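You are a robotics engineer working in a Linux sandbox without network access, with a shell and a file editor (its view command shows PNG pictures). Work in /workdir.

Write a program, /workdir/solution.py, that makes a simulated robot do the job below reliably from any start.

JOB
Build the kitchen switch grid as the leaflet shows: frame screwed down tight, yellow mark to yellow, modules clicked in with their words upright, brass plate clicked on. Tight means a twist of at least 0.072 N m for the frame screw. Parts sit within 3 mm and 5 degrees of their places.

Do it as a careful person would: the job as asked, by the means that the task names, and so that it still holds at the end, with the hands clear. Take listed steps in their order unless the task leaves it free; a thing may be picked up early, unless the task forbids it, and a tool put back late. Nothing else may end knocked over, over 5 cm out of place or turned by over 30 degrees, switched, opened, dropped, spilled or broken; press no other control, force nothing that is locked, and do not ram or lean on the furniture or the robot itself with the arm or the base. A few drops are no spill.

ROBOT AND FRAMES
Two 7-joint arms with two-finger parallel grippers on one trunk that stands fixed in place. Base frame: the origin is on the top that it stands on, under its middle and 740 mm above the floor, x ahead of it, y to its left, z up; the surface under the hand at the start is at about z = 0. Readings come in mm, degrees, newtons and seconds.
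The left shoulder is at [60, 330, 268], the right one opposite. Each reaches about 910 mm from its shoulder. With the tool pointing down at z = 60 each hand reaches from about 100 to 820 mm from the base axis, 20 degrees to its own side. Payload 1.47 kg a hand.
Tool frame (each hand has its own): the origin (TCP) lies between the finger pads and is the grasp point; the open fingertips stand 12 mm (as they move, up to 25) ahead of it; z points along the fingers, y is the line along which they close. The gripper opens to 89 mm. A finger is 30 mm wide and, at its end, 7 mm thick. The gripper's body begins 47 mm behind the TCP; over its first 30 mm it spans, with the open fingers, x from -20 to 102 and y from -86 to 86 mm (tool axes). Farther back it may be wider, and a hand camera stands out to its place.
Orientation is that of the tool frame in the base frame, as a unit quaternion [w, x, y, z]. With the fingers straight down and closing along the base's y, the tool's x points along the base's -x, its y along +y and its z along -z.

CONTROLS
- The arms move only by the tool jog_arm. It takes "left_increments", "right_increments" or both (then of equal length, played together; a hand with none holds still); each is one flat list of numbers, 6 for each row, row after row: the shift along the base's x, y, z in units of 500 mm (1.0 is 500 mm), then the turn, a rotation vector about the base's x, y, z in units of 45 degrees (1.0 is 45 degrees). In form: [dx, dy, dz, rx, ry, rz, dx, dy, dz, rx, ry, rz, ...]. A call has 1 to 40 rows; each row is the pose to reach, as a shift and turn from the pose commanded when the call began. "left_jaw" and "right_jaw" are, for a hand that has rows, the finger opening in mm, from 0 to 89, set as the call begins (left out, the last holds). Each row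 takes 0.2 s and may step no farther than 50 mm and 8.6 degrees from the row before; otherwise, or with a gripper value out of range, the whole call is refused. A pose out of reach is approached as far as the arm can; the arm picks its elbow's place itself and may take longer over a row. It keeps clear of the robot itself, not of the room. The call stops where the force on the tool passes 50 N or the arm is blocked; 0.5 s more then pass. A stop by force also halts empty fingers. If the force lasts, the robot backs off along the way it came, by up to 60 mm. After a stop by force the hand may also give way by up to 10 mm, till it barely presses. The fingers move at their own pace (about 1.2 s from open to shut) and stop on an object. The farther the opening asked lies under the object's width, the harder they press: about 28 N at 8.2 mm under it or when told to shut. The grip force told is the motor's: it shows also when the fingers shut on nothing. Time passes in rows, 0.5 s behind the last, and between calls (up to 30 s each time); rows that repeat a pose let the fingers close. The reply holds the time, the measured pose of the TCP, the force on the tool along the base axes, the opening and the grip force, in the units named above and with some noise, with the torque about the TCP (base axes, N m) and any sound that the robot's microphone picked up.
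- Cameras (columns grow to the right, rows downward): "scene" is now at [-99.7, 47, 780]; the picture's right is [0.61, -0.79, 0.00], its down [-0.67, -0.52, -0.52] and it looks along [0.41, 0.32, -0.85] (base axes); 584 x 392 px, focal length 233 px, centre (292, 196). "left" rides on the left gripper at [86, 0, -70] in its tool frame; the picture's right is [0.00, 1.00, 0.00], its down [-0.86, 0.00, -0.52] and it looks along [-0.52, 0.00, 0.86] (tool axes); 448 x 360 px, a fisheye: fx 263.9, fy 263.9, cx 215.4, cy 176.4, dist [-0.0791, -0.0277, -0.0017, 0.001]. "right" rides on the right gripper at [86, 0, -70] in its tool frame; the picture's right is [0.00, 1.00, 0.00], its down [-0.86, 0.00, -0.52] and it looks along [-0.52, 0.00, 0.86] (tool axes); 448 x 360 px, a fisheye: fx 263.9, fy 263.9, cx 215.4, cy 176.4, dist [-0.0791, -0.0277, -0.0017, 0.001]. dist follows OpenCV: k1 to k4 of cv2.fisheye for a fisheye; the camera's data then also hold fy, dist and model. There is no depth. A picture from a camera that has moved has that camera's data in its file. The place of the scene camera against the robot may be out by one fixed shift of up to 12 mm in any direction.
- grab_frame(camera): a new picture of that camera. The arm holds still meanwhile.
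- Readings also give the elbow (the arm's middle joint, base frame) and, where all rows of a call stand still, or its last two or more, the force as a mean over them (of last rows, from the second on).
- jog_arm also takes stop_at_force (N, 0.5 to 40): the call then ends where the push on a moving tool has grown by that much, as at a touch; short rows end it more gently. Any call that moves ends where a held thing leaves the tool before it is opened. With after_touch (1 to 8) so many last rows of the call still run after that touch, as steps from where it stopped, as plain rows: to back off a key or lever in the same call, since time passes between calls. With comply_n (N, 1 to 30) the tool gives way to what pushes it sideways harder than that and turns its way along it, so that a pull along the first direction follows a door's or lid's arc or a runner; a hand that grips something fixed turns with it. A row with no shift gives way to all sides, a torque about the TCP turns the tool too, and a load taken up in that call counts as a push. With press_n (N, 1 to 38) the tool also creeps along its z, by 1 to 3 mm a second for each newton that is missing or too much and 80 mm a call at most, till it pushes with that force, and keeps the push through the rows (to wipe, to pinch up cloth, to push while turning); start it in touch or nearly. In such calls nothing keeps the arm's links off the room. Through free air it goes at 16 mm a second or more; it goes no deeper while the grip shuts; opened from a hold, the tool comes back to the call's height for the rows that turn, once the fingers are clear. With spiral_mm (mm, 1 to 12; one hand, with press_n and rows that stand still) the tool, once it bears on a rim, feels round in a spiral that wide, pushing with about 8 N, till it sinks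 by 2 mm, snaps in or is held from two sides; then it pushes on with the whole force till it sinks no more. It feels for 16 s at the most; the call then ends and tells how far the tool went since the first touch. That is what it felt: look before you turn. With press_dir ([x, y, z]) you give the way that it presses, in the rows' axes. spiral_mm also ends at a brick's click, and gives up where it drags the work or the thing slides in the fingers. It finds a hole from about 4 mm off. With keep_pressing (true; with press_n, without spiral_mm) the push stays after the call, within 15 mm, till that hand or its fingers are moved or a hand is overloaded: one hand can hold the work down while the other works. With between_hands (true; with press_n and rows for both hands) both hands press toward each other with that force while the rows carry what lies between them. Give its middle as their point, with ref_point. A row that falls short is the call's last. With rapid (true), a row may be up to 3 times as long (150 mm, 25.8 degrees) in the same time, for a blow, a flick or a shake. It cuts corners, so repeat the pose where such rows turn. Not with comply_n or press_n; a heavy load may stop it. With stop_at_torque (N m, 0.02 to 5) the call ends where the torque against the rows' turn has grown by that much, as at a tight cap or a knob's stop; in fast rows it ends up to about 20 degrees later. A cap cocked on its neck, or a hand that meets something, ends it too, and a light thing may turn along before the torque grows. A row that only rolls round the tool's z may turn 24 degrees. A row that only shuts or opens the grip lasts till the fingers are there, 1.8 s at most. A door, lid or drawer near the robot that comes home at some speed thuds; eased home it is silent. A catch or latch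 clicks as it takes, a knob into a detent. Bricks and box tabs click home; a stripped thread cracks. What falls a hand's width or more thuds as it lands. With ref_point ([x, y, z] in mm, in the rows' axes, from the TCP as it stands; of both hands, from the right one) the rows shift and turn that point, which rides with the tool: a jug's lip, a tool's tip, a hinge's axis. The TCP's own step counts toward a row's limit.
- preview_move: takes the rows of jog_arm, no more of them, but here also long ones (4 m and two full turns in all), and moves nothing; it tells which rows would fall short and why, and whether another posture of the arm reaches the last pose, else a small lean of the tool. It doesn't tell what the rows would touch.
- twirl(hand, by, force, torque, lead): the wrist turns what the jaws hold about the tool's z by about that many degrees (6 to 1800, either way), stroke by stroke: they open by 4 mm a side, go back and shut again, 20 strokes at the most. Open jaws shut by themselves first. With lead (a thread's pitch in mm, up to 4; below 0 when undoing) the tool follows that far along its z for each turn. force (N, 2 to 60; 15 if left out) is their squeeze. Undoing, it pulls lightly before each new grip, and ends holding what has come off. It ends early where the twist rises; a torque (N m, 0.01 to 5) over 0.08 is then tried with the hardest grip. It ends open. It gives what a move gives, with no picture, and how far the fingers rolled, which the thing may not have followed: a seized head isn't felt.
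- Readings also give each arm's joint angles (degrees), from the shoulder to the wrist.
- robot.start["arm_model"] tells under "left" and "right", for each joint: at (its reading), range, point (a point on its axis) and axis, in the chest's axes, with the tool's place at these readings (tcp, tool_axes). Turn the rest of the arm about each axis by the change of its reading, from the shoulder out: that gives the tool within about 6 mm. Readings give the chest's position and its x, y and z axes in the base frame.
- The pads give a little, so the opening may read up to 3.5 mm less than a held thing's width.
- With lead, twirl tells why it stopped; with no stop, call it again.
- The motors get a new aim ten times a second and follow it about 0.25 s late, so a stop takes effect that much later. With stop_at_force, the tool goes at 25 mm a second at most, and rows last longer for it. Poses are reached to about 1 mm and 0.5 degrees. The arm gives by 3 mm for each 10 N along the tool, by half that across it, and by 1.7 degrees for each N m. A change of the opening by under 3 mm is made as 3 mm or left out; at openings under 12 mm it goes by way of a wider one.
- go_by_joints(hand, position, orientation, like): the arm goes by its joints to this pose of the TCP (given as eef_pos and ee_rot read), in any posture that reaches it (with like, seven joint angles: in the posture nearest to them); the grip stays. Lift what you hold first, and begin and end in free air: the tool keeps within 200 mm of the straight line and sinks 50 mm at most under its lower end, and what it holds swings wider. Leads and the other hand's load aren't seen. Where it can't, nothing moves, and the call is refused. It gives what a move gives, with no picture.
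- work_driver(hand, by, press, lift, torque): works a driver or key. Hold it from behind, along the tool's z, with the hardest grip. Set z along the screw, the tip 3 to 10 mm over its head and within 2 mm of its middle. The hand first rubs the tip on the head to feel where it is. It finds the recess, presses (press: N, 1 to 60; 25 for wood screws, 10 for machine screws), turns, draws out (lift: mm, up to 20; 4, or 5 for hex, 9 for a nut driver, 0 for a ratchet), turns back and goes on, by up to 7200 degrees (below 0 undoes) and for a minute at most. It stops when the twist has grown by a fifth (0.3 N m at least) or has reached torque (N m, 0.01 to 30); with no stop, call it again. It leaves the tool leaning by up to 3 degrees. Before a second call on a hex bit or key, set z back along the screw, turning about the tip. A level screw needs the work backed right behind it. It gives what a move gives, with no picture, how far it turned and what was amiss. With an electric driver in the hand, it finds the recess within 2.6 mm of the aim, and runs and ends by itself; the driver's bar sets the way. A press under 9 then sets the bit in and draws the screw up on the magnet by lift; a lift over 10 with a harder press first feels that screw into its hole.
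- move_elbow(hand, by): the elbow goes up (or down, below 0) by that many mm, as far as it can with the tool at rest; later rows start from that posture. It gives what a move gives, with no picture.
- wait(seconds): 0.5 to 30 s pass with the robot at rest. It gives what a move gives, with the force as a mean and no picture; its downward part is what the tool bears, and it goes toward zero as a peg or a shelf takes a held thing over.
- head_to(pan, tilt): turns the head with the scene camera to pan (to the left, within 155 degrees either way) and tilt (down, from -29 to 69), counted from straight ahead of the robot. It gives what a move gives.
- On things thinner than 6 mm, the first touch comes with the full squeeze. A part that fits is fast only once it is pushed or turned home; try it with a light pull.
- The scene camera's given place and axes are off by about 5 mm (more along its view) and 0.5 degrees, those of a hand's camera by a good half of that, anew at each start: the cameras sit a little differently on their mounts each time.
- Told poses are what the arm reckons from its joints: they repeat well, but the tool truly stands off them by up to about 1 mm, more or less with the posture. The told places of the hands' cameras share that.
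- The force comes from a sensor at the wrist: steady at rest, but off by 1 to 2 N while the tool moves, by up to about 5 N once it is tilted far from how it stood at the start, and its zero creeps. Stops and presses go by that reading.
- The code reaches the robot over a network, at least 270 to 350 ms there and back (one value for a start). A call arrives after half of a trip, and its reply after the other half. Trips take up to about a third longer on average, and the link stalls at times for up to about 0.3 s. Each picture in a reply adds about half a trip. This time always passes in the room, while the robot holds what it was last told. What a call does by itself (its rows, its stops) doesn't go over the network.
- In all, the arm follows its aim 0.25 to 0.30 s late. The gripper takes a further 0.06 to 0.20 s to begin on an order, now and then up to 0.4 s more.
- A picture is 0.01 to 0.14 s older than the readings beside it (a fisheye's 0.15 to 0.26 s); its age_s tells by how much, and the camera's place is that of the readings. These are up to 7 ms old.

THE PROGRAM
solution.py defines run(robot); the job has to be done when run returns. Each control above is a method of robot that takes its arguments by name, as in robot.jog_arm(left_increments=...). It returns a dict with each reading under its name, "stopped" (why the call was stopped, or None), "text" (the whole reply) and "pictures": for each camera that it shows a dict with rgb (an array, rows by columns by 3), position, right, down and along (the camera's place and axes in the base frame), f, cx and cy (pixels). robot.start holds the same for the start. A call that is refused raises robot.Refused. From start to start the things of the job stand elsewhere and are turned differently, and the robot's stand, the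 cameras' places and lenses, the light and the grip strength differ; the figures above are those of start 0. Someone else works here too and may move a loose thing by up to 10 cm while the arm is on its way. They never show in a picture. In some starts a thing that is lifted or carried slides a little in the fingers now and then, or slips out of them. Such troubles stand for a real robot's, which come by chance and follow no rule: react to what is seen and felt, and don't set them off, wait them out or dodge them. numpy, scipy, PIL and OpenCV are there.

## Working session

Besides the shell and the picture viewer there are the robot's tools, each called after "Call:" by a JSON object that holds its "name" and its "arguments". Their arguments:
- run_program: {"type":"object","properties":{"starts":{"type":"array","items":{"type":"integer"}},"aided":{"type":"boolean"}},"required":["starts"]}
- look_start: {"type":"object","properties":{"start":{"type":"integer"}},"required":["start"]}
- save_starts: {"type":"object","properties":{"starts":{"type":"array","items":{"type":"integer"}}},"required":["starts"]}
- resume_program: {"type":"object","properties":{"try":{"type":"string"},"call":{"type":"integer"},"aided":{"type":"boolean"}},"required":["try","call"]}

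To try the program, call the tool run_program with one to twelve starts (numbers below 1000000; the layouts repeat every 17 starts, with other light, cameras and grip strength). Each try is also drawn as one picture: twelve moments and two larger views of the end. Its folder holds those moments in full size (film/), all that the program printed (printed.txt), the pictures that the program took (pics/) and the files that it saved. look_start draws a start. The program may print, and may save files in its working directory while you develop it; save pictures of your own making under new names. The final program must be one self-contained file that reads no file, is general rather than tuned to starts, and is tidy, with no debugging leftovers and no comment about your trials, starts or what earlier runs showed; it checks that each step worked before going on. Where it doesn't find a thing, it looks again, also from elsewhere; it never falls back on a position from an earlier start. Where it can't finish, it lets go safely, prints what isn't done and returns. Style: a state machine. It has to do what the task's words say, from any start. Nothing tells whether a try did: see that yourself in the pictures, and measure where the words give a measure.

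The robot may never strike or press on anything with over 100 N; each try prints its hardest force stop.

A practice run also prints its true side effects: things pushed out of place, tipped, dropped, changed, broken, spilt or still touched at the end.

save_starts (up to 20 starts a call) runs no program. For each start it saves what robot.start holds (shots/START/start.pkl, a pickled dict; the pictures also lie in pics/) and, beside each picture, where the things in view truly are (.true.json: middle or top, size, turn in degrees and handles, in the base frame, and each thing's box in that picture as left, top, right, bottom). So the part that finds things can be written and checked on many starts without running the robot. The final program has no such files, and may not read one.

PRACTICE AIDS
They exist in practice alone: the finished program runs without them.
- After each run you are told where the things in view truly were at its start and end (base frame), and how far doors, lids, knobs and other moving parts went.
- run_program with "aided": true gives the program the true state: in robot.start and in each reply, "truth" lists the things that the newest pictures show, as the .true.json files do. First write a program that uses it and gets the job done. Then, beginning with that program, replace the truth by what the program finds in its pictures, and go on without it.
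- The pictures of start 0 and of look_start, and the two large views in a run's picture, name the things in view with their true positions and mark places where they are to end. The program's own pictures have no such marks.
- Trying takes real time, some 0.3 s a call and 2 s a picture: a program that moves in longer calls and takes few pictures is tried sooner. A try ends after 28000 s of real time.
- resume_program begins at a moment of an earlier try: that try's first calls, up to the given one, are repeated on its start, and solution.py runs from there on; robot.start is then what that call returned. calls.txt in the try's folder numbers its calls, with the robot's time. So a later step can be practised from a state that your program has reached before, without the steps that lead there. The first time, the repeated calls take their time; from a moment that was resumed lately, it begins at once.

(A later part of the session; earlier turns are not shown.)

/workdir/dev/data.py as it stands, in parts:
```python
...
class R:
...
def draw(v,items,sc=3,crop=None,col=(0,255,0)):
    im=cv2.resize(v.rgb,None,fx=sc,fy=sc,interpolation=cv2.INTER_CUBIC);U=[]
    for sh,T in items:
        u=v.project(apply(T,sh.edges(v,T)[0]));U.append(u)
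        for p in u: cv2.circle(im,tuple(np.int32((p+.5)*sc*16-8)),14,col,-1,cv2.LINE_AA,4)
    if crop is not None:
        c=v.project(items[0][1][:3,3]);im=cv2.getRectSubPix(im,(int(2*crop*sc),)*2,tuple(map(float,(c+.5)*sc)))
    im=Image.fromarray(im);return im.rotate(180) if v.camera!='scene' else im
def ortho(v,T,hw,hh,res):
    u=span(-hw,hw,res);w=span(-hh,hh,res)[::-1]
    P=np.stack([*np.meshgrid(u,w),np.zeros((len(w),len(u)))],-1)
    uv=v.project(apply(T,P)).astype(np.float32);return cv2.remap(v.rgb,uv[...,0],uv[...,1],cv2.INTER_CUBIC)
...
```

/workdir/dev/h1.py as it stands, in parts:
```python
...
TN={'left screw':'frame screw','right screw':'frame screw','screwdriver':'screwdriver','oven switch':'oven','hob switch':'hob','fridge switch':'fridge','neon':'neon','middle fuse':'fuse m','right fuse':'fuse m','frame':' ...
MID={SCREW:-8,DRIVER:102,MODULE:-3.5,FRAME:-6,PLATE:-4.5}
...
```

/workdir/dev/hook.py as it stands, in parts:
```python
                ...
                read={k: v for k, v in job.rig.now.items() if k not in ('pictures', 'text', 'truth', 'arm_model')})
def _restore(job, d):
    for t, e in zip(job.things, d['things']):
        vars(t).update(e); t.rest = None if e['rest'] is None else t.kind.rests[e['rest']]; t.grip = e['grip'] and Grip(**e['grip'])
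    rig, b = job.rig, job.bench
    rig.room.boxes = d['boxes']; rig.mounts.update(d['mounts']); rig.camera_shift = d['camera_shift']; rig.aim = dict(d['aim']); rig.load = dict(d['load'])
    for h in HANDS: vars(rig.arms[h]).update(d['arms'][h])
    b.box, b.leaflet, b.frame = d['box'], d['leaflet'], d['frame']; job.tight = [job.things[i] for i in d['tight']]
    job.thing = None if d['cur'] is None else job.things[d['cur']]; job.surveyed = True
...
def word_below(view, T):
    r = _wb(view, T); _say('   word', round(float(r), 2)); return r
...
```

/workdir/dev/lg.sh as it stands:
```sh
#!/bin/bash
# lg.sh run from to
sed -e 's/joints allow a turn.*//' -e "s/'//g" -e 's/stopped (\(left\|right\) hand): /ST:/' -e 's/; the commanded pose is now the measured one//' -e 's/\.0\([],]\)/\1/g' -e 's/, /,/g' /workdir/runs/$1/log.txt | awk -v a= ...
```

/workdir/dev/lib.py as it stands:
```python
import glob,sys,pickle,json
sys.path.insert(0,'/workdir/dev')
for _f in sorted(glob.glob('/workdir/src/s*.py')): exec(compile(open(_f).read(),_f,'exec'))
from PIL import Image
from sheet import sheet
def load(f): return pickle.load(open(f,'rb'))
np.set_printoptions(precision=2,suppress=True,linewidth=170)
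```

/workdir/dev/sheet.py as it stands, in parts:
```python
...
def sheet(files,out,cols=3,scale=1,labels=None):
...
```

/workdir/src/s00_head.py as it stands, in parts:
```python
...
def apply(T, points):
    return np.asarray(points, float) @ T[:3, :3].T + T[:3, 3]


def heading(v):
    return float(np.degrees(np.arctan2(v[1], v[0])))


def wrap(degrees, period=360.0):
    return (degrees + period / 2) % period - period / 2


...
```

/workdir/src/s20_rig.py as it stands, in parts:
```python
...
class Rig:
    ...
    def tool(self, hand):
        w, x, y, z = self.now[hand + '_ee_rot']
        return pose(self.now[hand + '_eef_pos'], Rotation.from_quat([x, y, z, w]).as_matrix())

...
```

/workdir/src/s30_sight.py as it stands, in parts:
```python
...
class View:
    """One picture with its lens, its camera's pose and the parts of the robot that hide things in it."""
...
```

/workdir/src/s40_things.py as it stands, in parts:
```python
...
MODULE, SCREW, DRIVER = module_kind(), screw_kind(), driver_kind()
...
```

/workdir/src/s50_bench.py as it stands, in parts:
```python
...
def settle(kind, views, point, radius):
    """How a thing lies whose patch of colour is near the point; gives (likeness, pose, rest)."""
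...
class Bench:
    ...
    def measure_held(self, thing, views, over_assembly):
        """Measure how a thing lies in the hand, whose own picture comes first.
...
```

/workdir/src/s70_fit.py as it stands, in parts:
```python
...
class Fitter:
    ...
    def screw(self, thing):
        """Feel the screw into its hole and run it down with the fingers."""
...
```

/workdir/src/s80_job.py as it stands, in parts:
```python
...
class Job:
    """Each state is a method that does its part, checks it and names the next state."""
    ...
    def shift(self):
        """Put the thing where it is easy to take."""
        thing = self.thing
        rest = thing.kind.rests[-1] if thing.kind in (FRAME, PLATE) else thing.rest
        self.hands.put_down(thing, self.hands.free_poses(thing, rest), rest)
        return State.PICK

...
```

```bash
cd /workdir; grep -h "out of reach\|would meet\|REFUSED" runs/027_start*/log.txt | sed -e 's/joints allow a turn.*//' | cut -c1-420 | sed -e "s/'//g" -e 's/{.*}//' ; grep -h "word" runs/027_start*/log.txt | tr '\n' ' '; dev/lg.sh 027_start5 555 600 210; dev/lg.sh 027_start1 356 420 200
```

```text
  370 t1190 jog_a l  [140.2, -232.4, 56.8] F [-0.5, -0.4, -0.2] Tz -0.01 w 52.0  left hand out of reach, approached as far as the arm can: row 2 (row 2: the arm would meet the robots body; short by 5.0 mm and 0.0 degrees) left 
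  371 t1191 jog_a l  [140.6, -233.0, 56.1] F [-0.1, -0.3, -0.3] Tz -0.02 w 52.0  left hand out of reach, approached as far as the arm can: row 1 (row 1: the arm would meet the robots body; short by 6.0 mm and 0.0 degrees) left 
  372 t1192 jog_a l  [140.6, -233.0, 56.1] F [-0.1, -0.3, -0.3] Tz -0.02 w 52.0  left hand out of reach, approached as far as the arm can: row 1 (row 1: the arm would meet the robots body; short by 5.0 mm and 0.0 degrees) left 
  377 t1199 jog_a l  [140.5, -233.0, 56.0] F [-0.1, -0.5, 0.3] Tz -0.01 w 52.0  left hand out of reach, approached as far as the arm can: row 2 (row 2: the arm would meet the robots body; short by 5.0 mm and 0.0 degrees) left 
  378 t1200 jog_a l  [140.4, -232.6, 55.6] F [-0.1, -0.4, -0.2] Tz -0.01 w 52.0  left hand out of reach, approached as far as the arm can: row 1 (row 1: the arm would meet the robots body; short by 5.0 mm and 0.0 degrees) left 
  379 t1201 jog_a l  [140.4, -232.6, 55.5] F [0.0, -0.4, -0.2] Tz 0.0 w 52.0  left hand out of reach, approached as far as the arm can: row 1 (row 1: the arm would meet the robots body; short by 5.0 mm and 0.0 degrees) left 
  385 t1210 jog_a l  [140.6, -232.9, 56.4] F [0.1, -0.4, 0.1] Tz -0.02 w 52.0  left hand out of reach, approached as far as the arm can: row 2 (row 2: the arm would meet the robots body; short by 5.0 mm and 0.0 degrees) left 
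  386 t1211 jog_a l  [140.5, -232.2, 54.6] F [-0.1, -0.5, 0.0] Tz -0.01 w 52.0  left hand out of reach, approached as far as the arm can: row 1 (row 1: the arm would meet the robots body; short by 5.0 mm and 0.0 degrees) left 
  387 t1212 jog_a l  [140.5, -232.2, 54.6] F [-0.2, -0.5, -0.1] Tz -0.01 w 52.0  left hand out of reach, approached as far as the arm can: row 1 (row 1: the arm would meet the robots body; short by 4.0 mm and 0.0 degrees) left 
  388 t1214 jog_a l  [140.4, -232.2, 54.6] F [-0.2, -0.4, 0.0] Tz -0.01 w 52.0  left hand out of reach, approached as far as the arm can: row 2 (row 2: the arm would meet the robots body; short by 4.0 mm and 0.0 degrees) left 
  394 t1223 jog_a l  [141.2, -233.1, 55.7] F [-0.3, -0.6, -0.5] Tz -0.01 w 52.0  left hand out of reach, approached as far as the arm can: row 2 (row 2: the arm would meet the robots body; short by 5.0 mm and 0.0 degrees) left 
  395 t1224 jog_a l  [141.0, -233.1, 55.8] F [-0.2, -0.5, -0.2] Tz -0.01 w 52.0  left hand out of reach, approached as far as the arm can: row 1 (row 1: the arm would meet the robots body; short by 4.0 mm and 0.0 degrees) left 
  396 t1225 jog_a l  [141.0, -233.1, 55.8] F [-0.1, -0.6, -0.3] Tz -0.01 w 52.0  left hand out of reach, approached as far as the arm can: row 1 (row 1: the arm would meet the robots body; short by 5.0 mm and 0.0 degrees) left 
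  402 t1234 jog_a l  [140.8, -232.9, 55.3] F [-0.2, -0.3, -0.1] Tz -0.02 w 52.0  left hand out of reach, approached as far as the arm can: row 2 (row 2: the arm would meet the robots body; short by 5.0 mm and 0.0 degrees) left 
  403 t1234 jog_a l  [141.1, -232.6, 54.4] F [-0.3, -0.3, -0.3] Tz 0.0 w 52.0  left hand out of reach, approached as far as the arm can: row 1 (row 1: the arm would meet the robots body; short by 3.0 mm and 0.0 degrees) left 
  404 t1236 jog_a l  [141.1, -232.7, 54.4] F [-0.4, -0.3, -0.4] Tz -0.01 w 52.0  left hand out of reach, approached as far as the arm can: row 1 (row 1: the arm would meet the robots body; short by 4.0 mm and 0.0 degrees) left 
  405 t1237 jog_a l  [141.1, -232.7, 54.4] F [-0.2, -0.4, -0.3] Tz -0.01 w 52.0  left hand out of reach, approached as far as the arm can: row 2 (row 2: the arm would meet the robots body; short by 4.0 mm and 0.0 degrees) left 
   REFUSED go_by_joints go_by_joints was refused: it found no way there; nothing moved
   REFUSED go_by_joints go_by_joints was refused: it found no way there; nothing moved
   REFUSED go_by_joints go_by_joints was refused: it found no way there; nothing moved
  375 t1109 jog_a l  [371.5, 49.4, 91.4] F [-4.8, 4.8, 15.7] Tz 0.03 w 32.0  left hand out of reach, approached as far as the arm can: row 4 (row 4: the arm would meet the robots body; short by 0.0 mm and 0.0 degrees) left 
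   word 0.0    word 0.98    word -0.02    word 0.14    word 0.17    word 0.17    word -0.04    word -0.48    word -0.86   555 t1487 jog_a l {left_jaw: 0,d: [0,0,0,0,0,0]} [490.1,329.4,47] F [-1.4,-0.3,2.8] Tz -0.01 w 38.1  left 
  556 t1489 jog_a l {d: [0,0,70,0,0,0]} [490.3,329.3,117.1] F [-0.4,-0.5,-0.4] Tz 0.02 w 38.1  left 
== fit_brassplate call 556 cpu 64
  559 t1496 jog_a l {d: [-0.7,-0.9,-28.6,0,-0.2,-0.1]} [370.5,48.5,117.3] F [-0.8,-0.4,-0.4] Tz 0.02 w 38.1  left 
  560 snap left
  561 t1499 jog_a r {right_jaw: 89,d: [0,0,0,0,0,0]} [363.7,-505.6,295.2] F [-0.4,-0.7,0.1] Tz 0.0 w 88.7  right 
  563 snap right
   held vs nominal [0.3,0.2,-0.8,0.5,-0,0] change [-0,-0.3,0.9,0,-0.5,-0] offs [[0.9,0.4,-0,-0.08],[-1,0.4,-0.3,0.15]] like [0.65,0.73]
  564 t1504 jog_a l {d: [0.7,0.5,-6.8,-0.5,-0.1,-0.1]} [371.5,49.7,110.6] F [-0.6,-0.5,-0.3] Tz 0.01 w 38.1  left 
  565 t1507 jog_a l {stop_at_force: 3,d: [0,0,-24,-0,0,0]} [371.3,49.2,103] F [-0.8,-0.6,1.1] Tz 0.01 w 38.1 stopped in row 11 (left hand): the force on the tool changed by as much as was asked; the commanded p
  566 t1509 jog_a l {left_jaw: 44,d: [0,0,0,0,0,0]} [371.4,49.2,103] F [-0.6,-0.3,0.7] Tz 0.02 w 44.0  left 
  567 t1510 jog_a l {d: [-0.3,0.3,40,0,-0.1,0]} [371.1,50.1,142.7] F [-0.5,-0.4,0.6] Tz 0.01 w 44.0  left 
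== press_plate_brassplate call 567 cpu 64
  568 t1512 jog_a l {left_jaw: 0,d: [0,0,0,0,0,0]} [370.8,49.9,142.4] F [-0.5,-0.3,0.8] Tz 0.01 w 0.0  left 
  571 t1519 jog_a l {d: [0.1,0.3,-20.3,-0,0.2,-0]} [340.1,50.3,108.3] F [-0.6,-0.4,0.8] Tz 0.0 w 0.0  left 
  572 t1523 jog_a l {stop_at_force: 3,d: [0,0,-16,0,0,0]} [340.3,49.7,96.6] F [-0.2,-1,1.7] Tz 0.01 w 0.0 stopped in row 14 (left hand): the force on the tool changed by as much as was asked; the commanded pose
  573 t1524 jog_a l {press_n: 4,comply_n: 2,d: [0,0,0,0,0,0]} [340.4,49.6,96.5] F [-0.6,-0.4,3.7] Tz 0.01 w 0.0  left 
  574 t1526 jog_a l {press_n: 5,comply_n: 2,d: [0,0,0,0,0,0]} [340.6,49.5,96.5] F [-1.1,0.2,3.9] Tz 0.0 w 0.0  left 
  575 t1529 jog_a l {press_n: 38,comply_n: 3,d: [0,0,0,0,0,0]} [340.2,49.6,95.2] F [-3.3,2.1,39.2] Tz 0.02 w 0.0  left 
  576 t1531 jog_a l {press_n: 1,comply_n: 1,d: [0,0,0,0,0,0]} [335,54.1,95.5] F [0.9,-0.9,3.4] Tz 0.03 w 0.0  left 
  577 t1532 jog_a l {d: [0.4,-0.8,75,0,0,0]} [335.1,53.4,169.8] F [-0.5,-0.5,0.7] Tz 0.01 w 0.0  left 
== clear call 577 cpu 64
  356 t1162 jog_a l {d: [-0.5,1.1,-5.4,-0.1,-0,0.3]} [370.8,18.6,117.7] F [-0.2,-0.1,-0.5] Tz -0.01 w 31.9  left 
  357 t1165 jog_a l {stop_at_force: 3,d: [0,0,-32,-0,-0,0]} [371.5,19.4,110.3] F [-0.4,0.2,0.1] Tz -0.01 w 31.9 stopped in row 8 (left hand): the force on the tool changed by as much as was asked; the
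  358 t1168 jog_a l {press_n: 8,spiral_mm: 3,press_dir: [0,0,-1],d: [0,0,0,0,0,0]} [370.7,20.1,103.2] F [0.1,-0.4,1.4] Tz -0.02 w 31.9 stopped in row 3 (left hand): it sank and bears again,or is held 
  359 t1169 jog_a l {press_n: 5,comply_n: 2,d: [0,0,0,0,0,0]} [370.8,20,103.2] F [-1.6,0.9,4.9] Tz -0.02 w 31.9  left 
  360 t1171 jog_a l {press_n: 38,comply_n: 3,d: [0,0,0,0,0,0]} [370.7,20,89.3] F [0.8,-1.2,-0.2] Tz 0.02 w 31.9 stopped in row 6 (left hand): the force on the tool passed its limit at 50 N (the readin
  361 t1173 jog_a l {left_jaw: 42,d: [0,0,0,0,0,0]} [370.7,20,89.2] F [-0.2,-0.2,-0.5] Tz -0.01 w 42.0  left 
  362 t1175 jog_a l {d: [-0.2,0.4,74.9,0,0,0]} [370.5,20.7,164.3] F [-0.2,-0.5,-0.3] Tz -0.01 w 42.0  left 
== pick_neon call 362 cpu 41
  363 t1179 go_by r {} [433.6,-154.8,343.9] F [0.7,-0.9,-0.9] Tz 0.04 w 88.8  stops so far: 2,the hardest at 58 N
  364 t1180 go_by r {} [363.2,-155.3,294.7] F [0.7,-0.3,-0.6] Tz 0.04 w 88.8  stops so far: 2,the hardest at 58 N
  365 t1182 go_by l {} [300.4,20.2,214.3] F [0,-0.5,0.1] Tz 0.0 w 42.0  stops so far: 2,the hardest at 58 N
  366 t1185 go_by l {} [104.5,-171.8,150] F [-0.2,-0.3,-0.2] Tz -0.01 w 42.0  stops so far: 2,the hardest at 58 N
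  367 t1186 go_by l {} [139.7,-231.6,100.6] F [-0.3,-0.2,-0.2] Tz -0.01 w 42.0  stops so far: 2,the hardest at 58 N
  368 t1188 jog_a l {left_jaw: 52,d: [0,0,0,0,0,0]} [139.4,-231.7,101.1] F [-0.1,-0.5,-0.1] Tz -0.01 w 52.0  left 
   grip left pass 36 52 lean 0 [124.2,-231.1,12.7]
  369 snap left
   settle 0.53 rest 0 [1.5,-0.3,-0.2] 176
  370 t1190 jog_a l {d: [1,-1,-49.9,-0.2,-0.2,-1.4]} [140.2,-232.4,56.8] F [-0.5,-0.4,-0.2] Tz -0.01 w 52.0  left hand out of reach,approached as far as the arm can: row 2 (row 2: the arm would meet t
  371 t1191 jog_a l {d: [0.5,-0.2,-6.1,0.3,-0,-0.1]} [140.6,-233,56.1] F [-0.1,-0.3,-0.3] Tz -0.02 w 52.0  left hand out of reach,approached as far as the arm can: row 1 (row 1: the arm would meet the
  372 t1192 jog_a l {d: [0.1,0.4,-5.4,0.3,-0,-0.1]} [140.6,-233,56.1] F [-0.1,-0.3,-0.3] Tz -0.02 w 52.0  left hand out of reach,approached as far as the arm can: row 1 (row 1: the arm would meet the 
!! TROUBLE Trouble the left hand falls short by 5 mm
== recover_neon call 372 cpu 42
  373 t1194 wait r {seconds: 0.5} [363.6,-154.7,295] F [0.6,-0.4,-0.3] Tz 0.05 w 88.8  stops so far: 2,the hardest at 58 N
== pick_neon call 373 cpu 42
  374 t1196 go_by l {} [140.4,-232.4,101.1] F [-0.1,-0.3,-0.4] Tz -0.01 w 52.0  stops so far: 2,the hardest at 58 N
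  375 t1197 jog_a l {left_jaw: 52,d: [0,0,0,0,0,0]} [140.5,-232.4,100.7] F [-0.3,-0.5,-0.2] Tz -0.01 w 52.0  left 
   grip left pass 36 52 lean 0 [125.7,-231.5,12.5]
  376 snap left
   settle 0.54 rest 0 [-0.1,-0.1,-0] 176
  377 t1199 jog_a l {d: [0.2,-0.1,-50.4,0.2,-0,0.3]} [140.5,-233,56] F [-0.1,-0.5,0.3] Tz -0.01 w 52.0  left hand out of reach,approached as far as the arm can: row 2 (row 2: the arm would meet the ro
  378 t1200 jog_a l {d: [0.1,0.5,-5.3,0,0,0.3]} [140.4,-232.6,55.6] F [-0.1,-0.4,-0.2] Tz -0.01 w 52.0  left hand out of reach,approached as far as the arm can: row 1 (row 1: the arm would meet the ro
  379 t1201 jog_a l {d: [0.2,0.1,-4.9,0.1,-0,0.3]} [140.4,-232.6,55.5] F [0,-0.4,-0.2] Tz 0.0 w 52.0  left hand out of reach,approached as far as the arm can: row 1 (row 1: the arm would meet the robo
!! TROUBLE Trouble the left hand falls short by 5 mm
== recover_neon call 379 cpu 43
  380 t1203 wait r {seconds: 0.5} [363.6,-154.7,295] F [0.6,-0.3,-0.2] Tz 0.05 w 88.8  stops so far: 2,the hardest at 58 N
  381 t1204 jog_a l {d: [0,0.1,45,0,0,0]} [140.6,-232.7,100.2] F [-0.2,-0.4,-0.4] Tz -0.02 w 52.0  left 
== pick_neon call 381 cpu 43
  382 t1207 go_by l {} [140.7,-232.5,100.9] F [0,-0.4,-0.7] Tz -0.01 w 52.0  stops so far: 2,the hardest at 58 N
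  383 t1208 jog_a l {left_jaw: 52,d: [0,0,0,0,0,0]} [140.8,-232.5,100.7] F [-0.1,-0.3,-0.6] Tz -0.01 w 52.0  left 
   grip left pass 36 52 lean 0 [125.6,-231.5,12.5]
  384 snap left
   settle 0.53 rest 0 [-0,0,0] 176
  385 t1210 jog_a l {d: [-0.1,-0,-50.2,0.1,-0,0.2]} [140.6,-232.9,56.4] F [0.1,-0.4,0.1] Tz -0.02 w 52.0  left hand out of reach,approached as far as the arm can: row 2 (row 2: the arm would meet the 
  386 t1211 jog_a l {d: [-0,0.4,-5.7,0.1,-0,-0.3]} [140.5,-232.2,54.6] F [-0.1,-0.5,0] Tz -0.01 w 52.0  left hand out of reach,approached as far as the arm can: row 1 (row 1: the arm would meet the ro
  387 t1212 jog_a l {d: [0.1,-0.3,-3.9,0.1,-0,-0.3]} [140.5,-232.2,54.6] F [-0.2,-0.5,-0.1] Tz -0.01 w 52.0  left hand out of reach,approached as far as the arm can: row 1 (row 1: the arm would meet t
  388 t1214 jog_a l {stop_at_force: 3,d: [0.1,-0.3,-28.9,0.1,-0,-0.3]} [140.4,-232.2,54.6] F [-0.2,-0.4,0] Tz -0.01 w 52.0  left hand out of reach,approached as far as the arm can: row 2 (row 2: the a
  389 t1216 jog_a l {d: [0,0.1,75,0,0,0]} [141,-232.3,130.8] F [0.2,-0.3,-0.5] Tz -0.02 w 52.0  left 
!! TROUBLE Trouble the fingers land on something at the neon
== recover_neon call 389 cpu 45
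  390 t1217 wait r {seconds: 0.5} [363.6,-154.6,295] F [0.6,-0.1,-0.4] Tz 0.05 w 88.8  stops so far: 2,the hardest at 58 N
== pick_neon call 390 cpu 45
  391 t1219 go_by l {} [140.8,-232.2,100.7] F [-0.1,0,-0.1] Tz -0.01 w 52.0  stops so far: 2,the hardest at 58 N
  392 t1221 jog_a l {left_jaw: 52,d: [0,0,0,0,0,0]} [140.8,-232.4,100.9] F [-0.2,-0.2,-0.3] Tz -0.01 w 52.0  left 
   grip left pass 36 52 lean 0 [125.6,-231.5,12.5]
  393 snap left
   settle 0.53 rest 0 [0.4,0.1,-0] 176
  394 t1223 jog_a l {d: [0.2,-0.2,-50,-0.1,-0.1,-0.3]} [141.2,-233.1,55.7] F [-0.3,-0.6,-0.5] Tz -0.01 w 52.0  left hand out of reach,approached as far as the arm can: row 2 (row 2: the arm would meet
  395 t1224 jog_a l {d: [-0.2,0.7,-5,-0.1,-0.1,0.1]} [141,-233.1,55.8] F [-0.2,-0.5,-0.2] Tz -0.01 w 52.0  left hand out of reach,approached as far as the arm can: row 1 (row 1: the arm would meet the
  396 t1225 jog_a l {d: [0,0.7,-5.1,-0.1,-0.1,0.2]} [141,-233.1,55.8] F [-0.1,-0.6,-0.3] Tz -0.01 w 52.0  left hand out of reach,approached as far as the arm can: row 1 (row 1: the arm would meet the 
!! TROUBLE Trouble the left hand falls short by 5 mm
== recover_neon call 396 cpu 46
  397 t1226 wait r {seconds: 0.5} [363.6,-154.7,295] F [0.6,-0.3,-0.3] Tz 0.04 w 88.8  stops so far: 2,the hardest at 58 N
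  398 t1228 jog_a l {d: [0.1,-0.1,45,0,0,0]} [140.9,-232.4,100] F [0,-0.6,-0.6] Tz -0.02 w 52.0  left 
== pick_neon call 398 cpu 46
  399 t1230 go_by l {} [140.9,-232.7,100.5] F [0,-0.3,-0.3] Tz -0.02 w 52.0  stops so far: 2,the hardest at 58 N
  400 t1232 jog_a l {left_jaw: 52,d: [0,0,0,0,0,0]} [140.9,-232.7,100.4] F [-0.1,-0.4,-0.2] Tz -0.03 w 52.0  left 
   grip left pass 36 52 lean 0 [126,-231.3,12.5]
  401 snap left
   settle 0.55 rest 0 [-0.2,-0.3,0] 176
  402 t1234 jog_a l {d: [-0.1,-0,-49.8,-0.1,-0.1,0.1]} [140.8,-232.9,55.3] F [-0.2,-0.3,-0.1] Tz -0.02 w 52.0  left hand out of reach,approached as far as the arm can: row 2 (row 2: the arm would meet
  403 t1234 jog_a l {d: [-0,0.2,-4.6,-0.1,-0.1,0.1]} [141.1,-232.6,54.4] F [-0.3,-0.3,-0.3] Tz 0.0 w 52.0  left hand out of reach,approached as far as the arm can: row 1 (row 1: the arm would meet the
  404 t1236 jog_a l {d: [-0.3,-0.1,-3.7,-0.1,-0.1,0.1]} [141.1,-232.7,54.4] F [-0.4,-0.3,-0.4] Tz -0.01 w 52.0  left hand out of reach,approached as far as the arm can: row 1 (row 1: the arm would mee
  405 t1237 jog_a l {stop_at_force: 3,d: [-0.3,-0,-28.7,-0.1,-0.1,0.1]} [141.1,-232.7,54.4] F [-0.2,-0.4,-0.3] Tz -0.01 w 52.0  left hand out of reach,approached as far as the arm can: row 2 (row 2: t
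  406 t1239 jog_a l {d: [0.1,-0.2,75,0,0,0]} [140.8,-232.7,129.6] F [-0.2,-0.4,-0.2] Tz -0.01 w 52.0  left 
!! TROUBLE Trouble the fingers land on something at the neon
== give_up_neon call 406 cpu 47
== clear_neon call 406 cpu 47
  407 t1241 go_by l {} [168.7,-3.4,325.6] F [0,-0.4,-0.2] Tz -0.01 w 52.0  stops so far: 2,the hardest at 58 N
  408 t1244 go_by l {} [363.4,505.4,295.5] F [-0.2,-0.5,-0.4] Tz -0.02 w 52.0  stops so far: 2,the hardest at 58 N
  409 t1246 go_by r {} [363.2,-505.8,294.8] F [1,-0.6,-0.4] Tz 0.05 w 88.8  stops so far: 2,the hardest at 58 N
```

View /workdir/runs/027_start5/film.png

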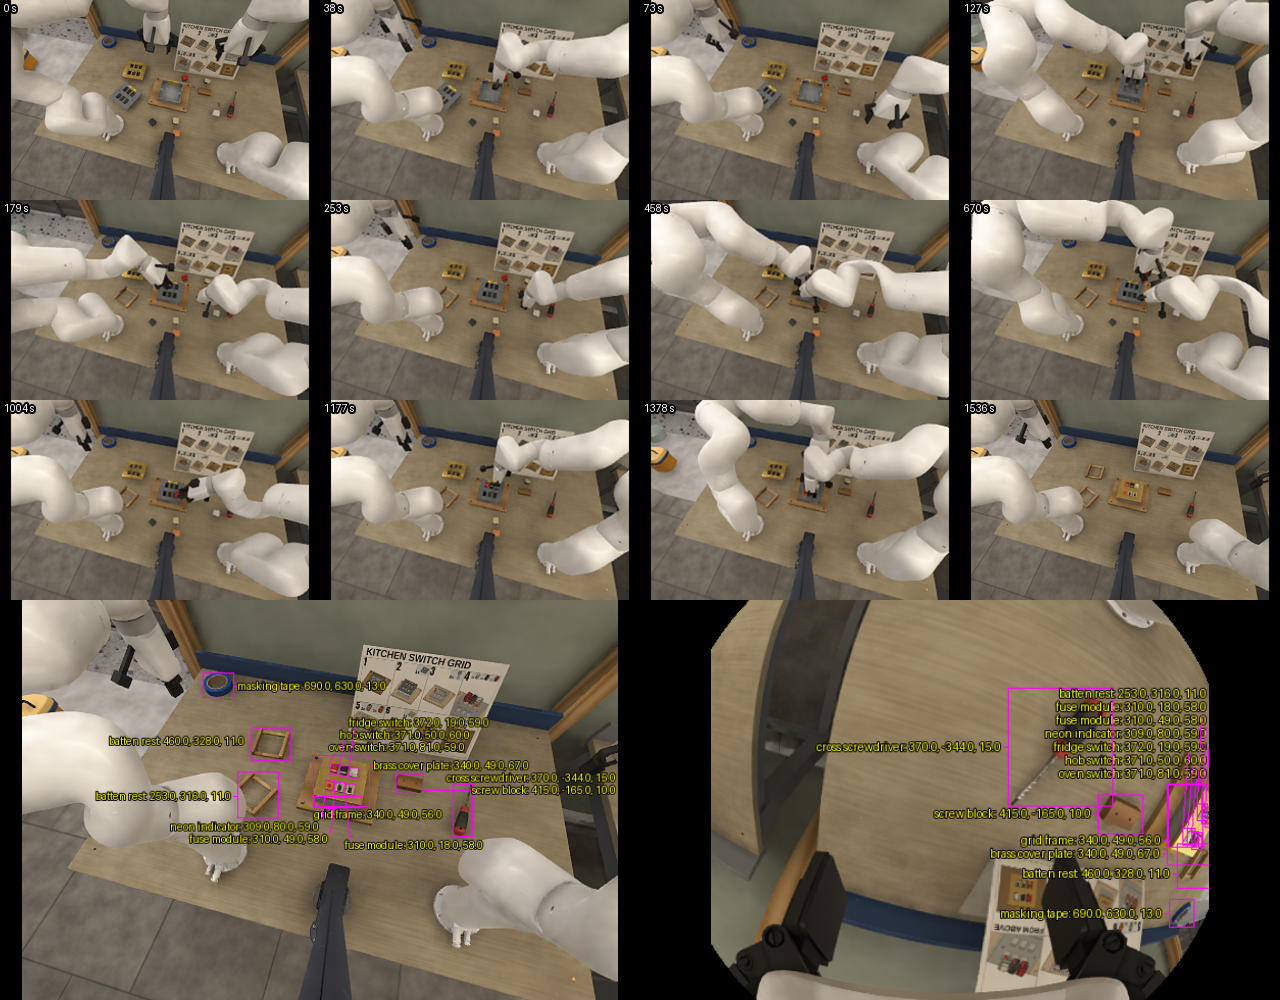

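```bash
cd /workdir/dev; cat > rs.py <<'E'
from data import *
from h1 import toolof,TN,MID
src=open('hook.py').read()
exec(src[src.index('def _restore'):src.index('_snap = ')])
_J={}
def job_at(f):
    """job restored to the state saved with picture f, and its view"""
    d=load(f)
    if 'j' not in _J: _J['j']=Job(R(load('/workdir/shots/1/start.pkl')))
    j=_J['j'];import copy as c;_restore(j,c.deepcopy(d['state']));j.rig.now=d['read']
    v=View(j.rig,d['cam'],d);v.rgb=d['rgb'];v.truth=d.get('truth');v.f=f
    return j,v
def pics(run,pat): return sorted(glob.glob(f'/workdir/runs/{run}/v*{pat}*.pkl'))
E
cat > h2.py <<'E'
from rs import *
ims=[];lab=[]
for run in ('027_start1','027_start5'):
    fs=[f for f in pics(run,'hand_over') if 'screw' not in f]
    for a,b in zip(fs[::2],fs[1::2]):
        j,va=job_at(a);j,vb=job_at(b);t=j.thing
        T=j.bench.measure_held(t,[va,vb],False)[1]@j.rig.tool(t.hand)@t.in_hand
        ims.append(Image.fromarray(ortho(vb,T@shift(z=12.5),16,24,0.15)));lab.append(f'{t.name} {word_below(vb,T):.2f}')
    fs=[f for f in pics(run,'_fit') if 'screw' not in f and 'frame' not in f and 'brass' not in f]
    for a in fs:
        j,va=job_at(a);t=j.thing
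        if va.camera!=t.hand: continue
        T=j.rig.tool(t.hand)@t.in_hand
        ims.append(Image.fromarray(ortho(va,T@shift(z=12.5),16,24,0.15)));lab.append(f'own {t.name} {word_below(va,T):.2f}')
sheet(ims,'a.png',7,1,lab)
E
python3 h2.py
```

```text
(no output)
```

View /workdir/dev/a.png

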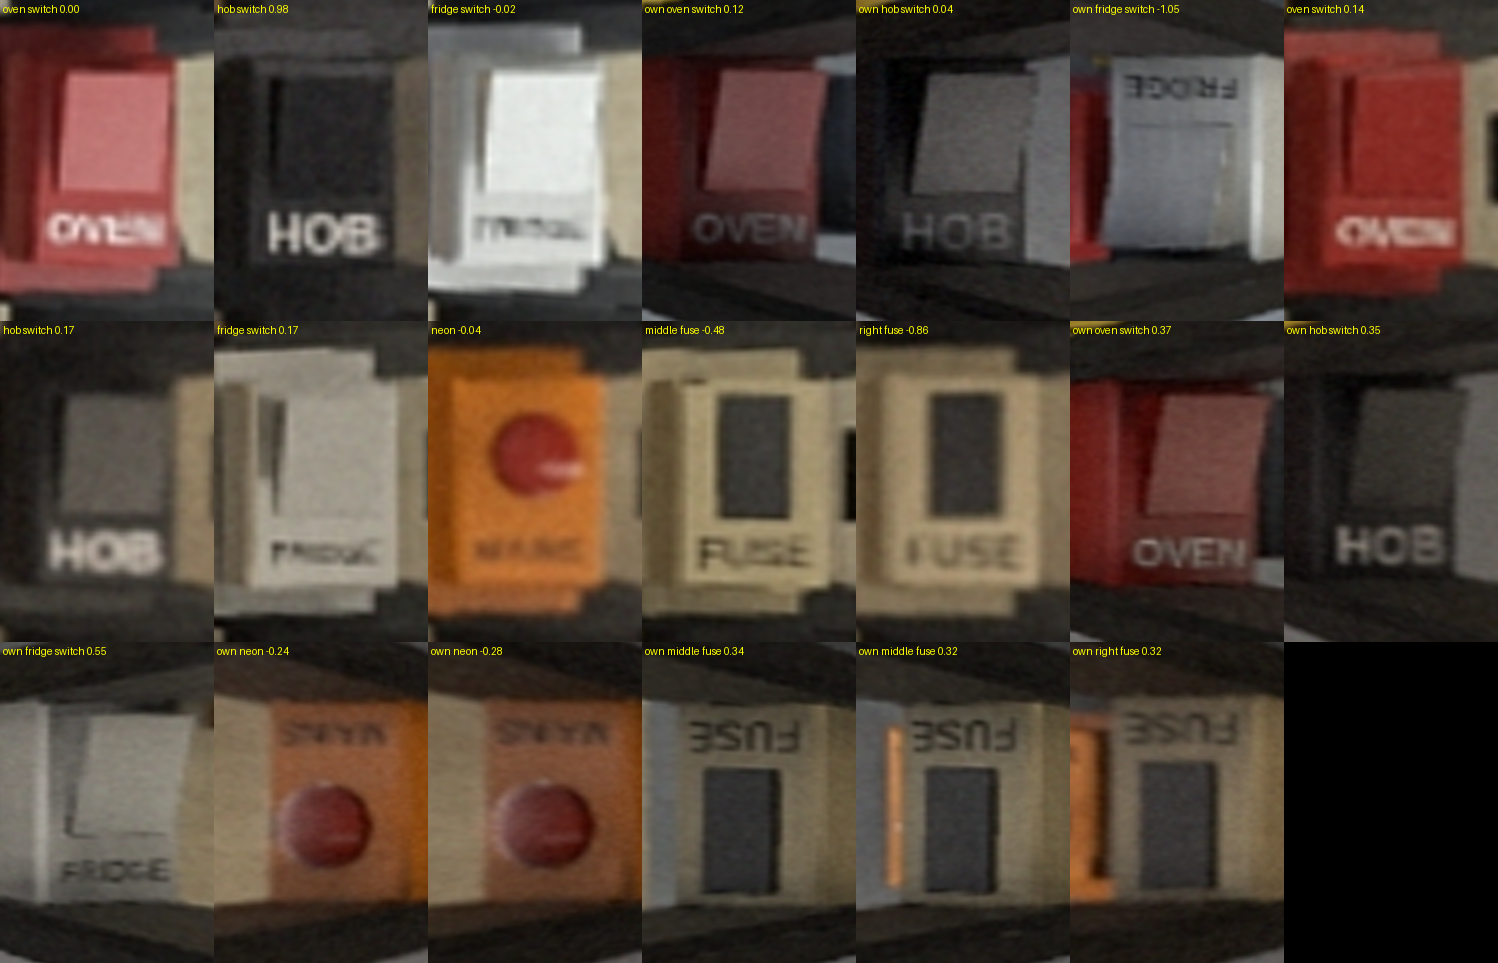

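```bash
cd /workdir; sed -i 's/| grep -v .*| cut/| sed -e "s\/stops so far.*\/\/" | grep -v "^ *[0-9]* t[0-9]* go_by.* w [0-9.]* *$" | cut/' dev/lg.sh; grep -A12 "^== hand_over_rightscrew" runs/027_start2/log.txt | sed -e 's/joints allow a turn.*//' | cut -c1-170 | tail -22;  dev/lg.sh 027_start2 118 165 170 | grep -v "jog_a"; echo; dev/lg.sh 027_start8 62 118 170 | grep -v "wait\|== rec" | head -40; cd dev; python3 - <<'E'
from rs import *
for f in pics('027_start2','rightscrew'):
    d=load(f);print(f[-32:],[(q['centre'],q['tilt']) for q in d['truth'] if q['name']=='frame screw'])
E
```

```text
  111 snap left
  112 snap right
   held vs nominal [-1.5, -0.0, -2.1, 0.0, 17.9, 0.0] change [1.9, -0.0, -5.7, 0.0, 17.9, -0.0] offs [[-0.0, -0.0, -0.0, 0.0], [-0.2, 0.1, 0.0, 0.0]] like [0.33, 0.2]
!! TROUBLE Askew the right screw has slid in the fingers
== recover_rightscrew call 112 cpu 25
  113 t348 wait r {'seconds': 0.5} [279.9, -71.1, 213.8] F [-0.9, 0.4, -0.5] Tz -0.06 w 21.5  
== shift_rightscrew call 113 cpu 25
   REFUSED go_by_joints go_by_joints was refused: it found no way there; nothing moved
--
== hand_over_rightscrew call 128 cpu 26
  129 t385 jog_a l {'left_jaw': 22.0, 'd': [0.0, 0.0, 0.0, 0.0, 0.0, 0.0]} [363.9, 505.0, 295.5] F [0.1, 0.4, 0.5] Tz 0.0 w 22.0  left 
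  130 t387 go_by r {} [195.0, 59.0, 107.8] F [2.1, -1.2, 0.4] Tz -0.01 w 0.0 stopped (right hand): the held thing left the tool; the commanded pose is now the measured on
!! TROUBLE Trouble the right arm was stopped on its way: stopped (right hand): the held thing left the tool; the commanded pose is now the measured one
== recover_rightscrew call 130 cpu 27
  131 t388 wait r {'seconds': 0.5} [190.9, 60.4, 107.7] F [0.2, 0.3, -0.3] Tz 0.01 w 0.0  
  132 t390 jog_a r {'right_jaw': 16.0, 'd': [0.0, 0.0, 0.0, 0.0, 0.0, 0.0]} [190.9, 60.4, 107.7] F [0.1, 0.2, -0.4] Tz 0.02 w 15.9  right 
== find_rightscrew call 132 cpu 27
  133 t394 go_by r {} [363.5, -505.9, 295.3] F [0.3, 0.4, -0.7] Tz 0.01 w 15.9  
  134 t399 go_by l {} [201.8, 57.0, 197.2] F [0.5, 0.4, 0.8] Tz 0.03 w 22.0  
  135 snap left
   settle 0.29 rest 0 [4.1, 2.5, 0.8] -143
   settle 0.22 rest 0 [-2.8, 1.5, 0.8] 15
== pick_rightscrew call 118 cpu 25
   grip right pass 4 16 lean 0 [172.3,75.1,3.8]
  122 snap right
   settle 0.33 rest 0 [-4.4,-4.2,-0] -133
== hand_over_rightscrew call 128 cpu 26
  130 t387 go_by r {} [195,59,107.8] F [2.1,-1.2,0.4] Tz -0.01 w 0.0 ST:the held thing left the tool 
!! TROUBLE Trouble the right arm was stopped on its way: ST:the held thing left the tool
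== recover_rightscrew call 130 cpu 27
  131 t388 wait r {seconds: 0.5} [190.9,60.4,107.7] F [0.2,0.3,-0.3] Tz 0.01 w 0.0  
== find_rightscrew call 132 cpu 27
  135 snap left
   settle 0.29 rest 0 [4.1,2.5,0.8] -143
   settle 0.22 rest 0 [-2.8,1.5,0.8] 15
  137 snap left
   settle 0.41 rest 0 [-0,-0.9,-0] -145
== pick_rightscrew call 137 cpu 27
   grip right pass 4 16 lean 0 [191,79.2,3.8]
  142 snap right
   settle 0.29 rest 0 [0.4,1.2,0] -143
!! TROUBLE Trouble the fingers close to 0.0 mm on the right screw
== recover_rightscrew call 148 cpu 28
  149 t429 wait r {seconds: 0.5} [202,88.1,100.3] F [0.1,0.2,-0.6] Tz 0.0 w 15.9  
== pick_rightscrew call 149 cpu 28
   grip right pass 4 16 lean 0 [191.4,80.3,3.8]
  152 snap right
   settle 0.03 rest 0 [-0.8,10,-0] 95
!! TROUBLE Trouble the right screw is not where it was
== recover_rightscrew call 152 cpu 29
  153 t435 wait r {seconds: 0.5} [201.2,88.4,99.2] F [0.3,0,-0.5] Tz 0.0 w 15.9  
== find_rightscrew call 153 cpu 29
  157 snap left
   settle 0.31 rest 0 [2.5,3.1,0.8] -121
  159 snap left
   settle 0.31 rest 0 [1.2,-0.3,-0] -130
== pick_rightscrew call 159 cpu 29
Traceback (most recent call last):
  File "solution.py",line 1836,in g
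    try: return f(self)
                ~^^^^^^
  File "solution.py",line 1705,in pick
    self.hands.pick(self.thing)
    ~~~~~~~~~~~~~~~^^^^^^^^^^^^
  File "solution.py",line 1387,in pick
    hand,grip = self.hover(thing)
                 ~~~~~~~~~~^^^^^^^
  File "solution.py",line 1863,in _hover
    _say(   grip,h,g.use,g.width,g.opening,lean,round(float(np.degrees(np.arccos(-T[2,2])))),_r(thing.last)); return h,g
                                                          ~~~~~^^^^^^^^^^^^^^^^^^^^^^^^^^^^^^^^^^^^^^^^
ValueError: cannot convert float NaN to integer


  62 snap left
== pick_leftscrew call 62 cpu 22
  65 t157 jog_a r {right_jaw: 16,d: [0,0,0,0,0,0]} [315.3,-42.7,98.8] F [0,-0.4,0.6] Tz -0.02 w 16.0  right 
   grip right pass 4 16 lean 0 [304.2,-47.7,3.7]
  66 snap right
   settle 0.26 rest 0 [-0.4,0.2,0.1] -158
  67 t159 jog_a r {d: [0.3,-0.2,-49.6,0.1,0.1,-2.9]} [316,-42.9,49.3] F [-0.3,-0.6,0] Tz -0.02 w 16.0  right 
  68 t165 jog_a r {stop_at_force: 2,d: [-0,-0,-28,0,0,0]} [315.9,-42.4,26.6] F [-0.5,-0.3,0.6] Tz -0.01 w 16.0 stopped in row 25 (right hand): the force on the tool chang
  69 t166 jog_a r {d: [0,0,0.4,0,0,0]} [315.9,-42.4,26.6] F [-0.4,-0.4,0.7] Tz -0.01 w 16.0  right 
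  70 t168 jog_a r {d: [0.1,0,74.6,0,0,0]} [316.1,-42.6,101.4] F [-0.2,-0.5,0.3] Tz -0.02 w 16.0  right 
!! TROUBLE Trouble the fingers land on something at the left screw
== pick_leftscrew call 71 cpu 23
  73 t172 jog_a r {right_jaw: 16,d: [0,0,0,0,0,0]} [315.2,-42.8,99.6] F [-0.5,-0.5,0.3] Tz -0.02 w 16.0  right 
   grip right pass 4 16 lean 0 [303.8,-47.5,3.8]
  74 snap right
   settle 0.32 rest 0 [-0.7,2.9,0] -165
  75 t174 jog_a r {d: [0.3,1.5,-0.3,0,-0.1,-7.1]} [315.4,-41,98.6] F [-0.3,-0.4,0.4] Tz -0.01 w 16.0  right 
  76 t176 jog_a r {d: [-0,-0,-50,0,0,0]} [315.3,-41.5,49.1] F [-0.2,-0.1,0.1] Tz -0.02 w 16.0  right 
  77 t182 jog_a r {stop_at_force: 2,d: [-0,-0,-28,0,0,0]} [315.9,-40.9,26.3] F [-0.3,-0.6,0.5] Tz -0.01 w 16.0 stopped in row 25 (right hand): the force on the tool chang
  78 t182 jog_a r {d: [0,0,0.4,0,0,0]} [315.9,-40.9,26.3] F [-0.3,-0.5,0.3] Tz -0.01 w 16.0  right 
  79 t185 jog_a r {right_jaw: 0,d: [0,0,0,0,0,0]} [315.9,-40.9,26.2] F [-0.2,-0.4,0] Tz -0.01 w 4.0  right 
  80 t187 jog_a r {d: [-0.6,-0.4,67.4,0.2,0.4,-0.2]} [315.1,-41.5,94.2] F [-0.3,-0.3,0] Tz -0.02 w 4.0  right 
== hand_over_leftscrew call 80 cpu 24
  81 t189 jog_a l {left_jaw: 22,d: [0,0,0,0,0,0]} [527.5,-8.5,185.4] F [-0.5,-0.2,-0.3] Tz 0.01 w 22.4  left 
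  84 snap right
  85 snap left
   held vs nominal [0.8,0,9.5,0,-25.1,-0] change [0.5,0,5.7,-0,-25.1,-0] offs [[-0,0,0,-0],[-0.3,-0,-0,0]] like [0.19,0.48]
  86 t200 jog_a l {d: [-1.2,-36.8,15.5,25.4,-0.2,0.2]} [279.2,33.9,229.1] F [-0.6,-0.1,-0.6] Tz 0.03 w 22.4  left 
  87 t205 jog_a l {stop_at_force: 4,d: [0.1,-18.2,-62.4,-0,-0,0]} [279.2,16.8,172.3] F [-0.5,-0.1,-0.3] Tz 0.03 w 22.4 stopped in row 17 (left hand): the force on the too
  88 t207 jog_a l {d: [-0.3,20.9,72,0,0,0]} [278.7,38.3,243.8] F [-0.5,0,-0.2] Tz 0.02 w 22.4  left 
!! TROUBLE Trouble the fingers meet something at the left screw
== hand_over_leftscrew call 89 cpu 24
  90 t210 jog_a l {left_jaw: 22,d: [0,0,0,0,0,0]} [278.6,38.1,243.7] F [-0.4,0,-0.2] Tz 0.02 w 22.4  left 
  94 snap right
  95 snap left
   held vs nominal [1.5,0.1,11.1,-0,-24.1,-0] change [1.2,0.1,-1.8,-0,1,0] offs [[-0,0,-0,0],[-1.1,0.2,-0,-0.01]] like [0.3,0.08]
  96 t218 jog_a l {d: [-0.8,-2.9,-10.6,-1.3,-0,-0.1]} [279.3,54.4,212.4] F [-0.1,-0.1,-0.2] Tz 0.01 w 22.4  left 
  97 t222 jog_a l {stop_at_force: 4,d: [0,-32.6,-56.3,-0,-0,0]} [279.6,21.9,157.6] F [-0.7,1.9,2.5] Tz 0.02 w 22.4  left 
  98 t224 jog_a l {left_jaw: 0,d: [0,0,0,0,0,0]} [279.9,22.1,157.1] F [-0.7,1.7,2.2] Tz 0.01 w 0.0  left 
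  99 t226 jog_a l {left_jaw: 22,d: [0,0,0,0,0,0]} [279.1,22.4,157.1] F [0.4,1.5,2] Tz 0.05 w 22.0  left 
start2/v0101_pick_rightscrew.pkl [([340.0, 56.0, 56.0], 0), ([389.0, 153.0, 3.0], 83)]
2/v0111_hand_over_rightscrew.pkl [([340.0, 56.0, 56.0], 0), ([280.0, -2.0, 135.0], 41)]
2/v0112_hand_over_rightscrew.pkl [([340.0, 56.0, 56.0], 0), ([280.0, -2.0, 135.0], 41)]
start2/v0122_pick_rightscrew.pkl [([340.0, 56.0, 56.0], 0), ([170.0, 72.0, 3.0], 83)]
start2/v0135_find_rightscrew.pkl [([340.0, 56.0, 56.0], 0), ([193.0, 81.0, 3.0], 83)]
start2/v0137_find_rightscrew.pkl [([340.0, 56.0, 56.0], 0), ([193.0, 81.0, 3.0], 83)]
start2/v0142_pick_rightscrew.pkl [([340.0, 56.0, 56.0], 0), ([193.0, 81.0, 3.0], 83)]
start2/v0152_pick_rightscrew.pkl [([340.0, 56.0, 56.0], 0), ([202.0, 173.0, 3.0], 83)]
start2/v0157_find_rightscrew.pkl [([340.0, 56.0, 56.0], 0), ([202.0, 173.0, 3.0], 83)]
start2/v0159_find_rightscrew.pkl [([340.0, 56.0, 56.0], 0), ([202.0, 173.0, 3.0], 83)]
```

```bash
cd /workdir/dev; cat > h3.py <<'E'
from rs import *
ims=[];lab=[]
for f in pics('027_*','pick_*screw.'):
    j,v=job_at(f);t=j.thing
    c=[q for q in v.truth if q['name']=='frame screw' and q['tilt']>60]
    q=min(c,key=lambda q:np.linalg.norm(q['centre']-t.last))
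    if np.linalg.norm(q['centre']-t.last)>20: continue
    like,T,rest=settle(SCREW,[v],t.last,9)
    ims.append(draw(v,[(SCREW.shape,T)],4,32));lab.append(f"{like:.2f} {np.round((apply(T,(0,0,-8))-q['centre'])[:2],1)} {wrap(heading(T[:3,2])-q['yaw']):.0f}")
sheet(ims,'a.png',6,1,lab)
E
python3 h3.py
```

```text
Traceback (most recent call last):
  File "/workdir/dev/h3.py", line 10, in <module>
    sheet(ims,'a.png',6,1,lab)
    ~~~~~^^^^^^^^^^^^^^^^^^^^^
  File "/workdir/dev/sheet.py", line 5, in sheet
    w=max(i.width for i in ims);h=max(i.height for i in ims)
ValueError: max() iterable argument is empty
```

View /workdir/dev/a.png

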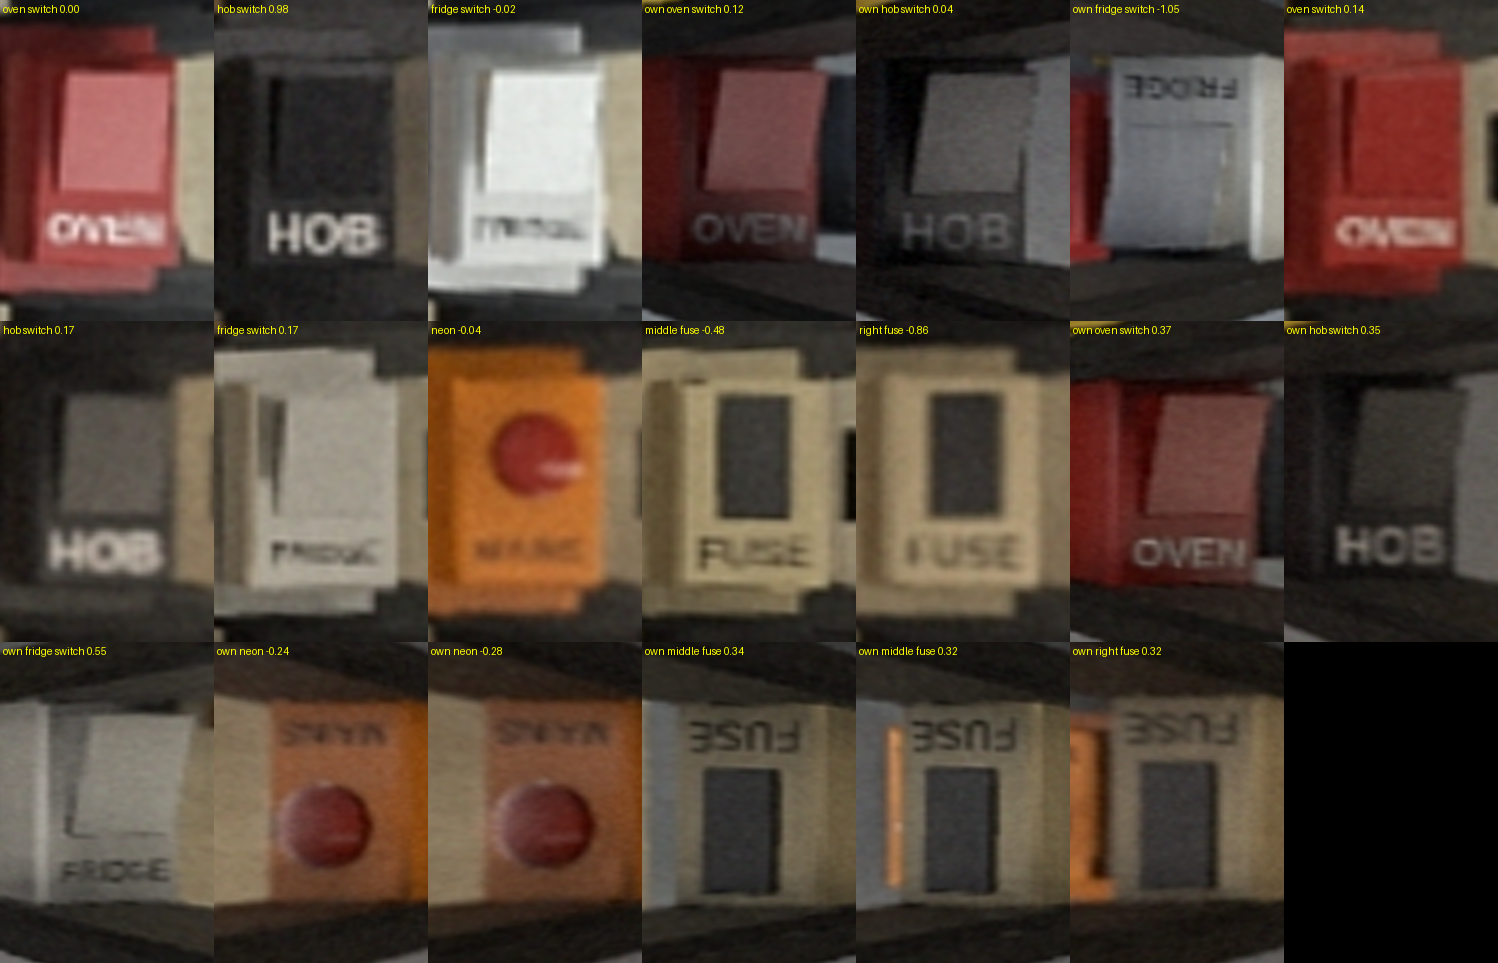

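```bash
cd /workdir/dev; sed -i "s/'pick_\*screw\.'/'pick_*tscrew'/" h3.py; python3 h3.py
```

```text
(no output)
```

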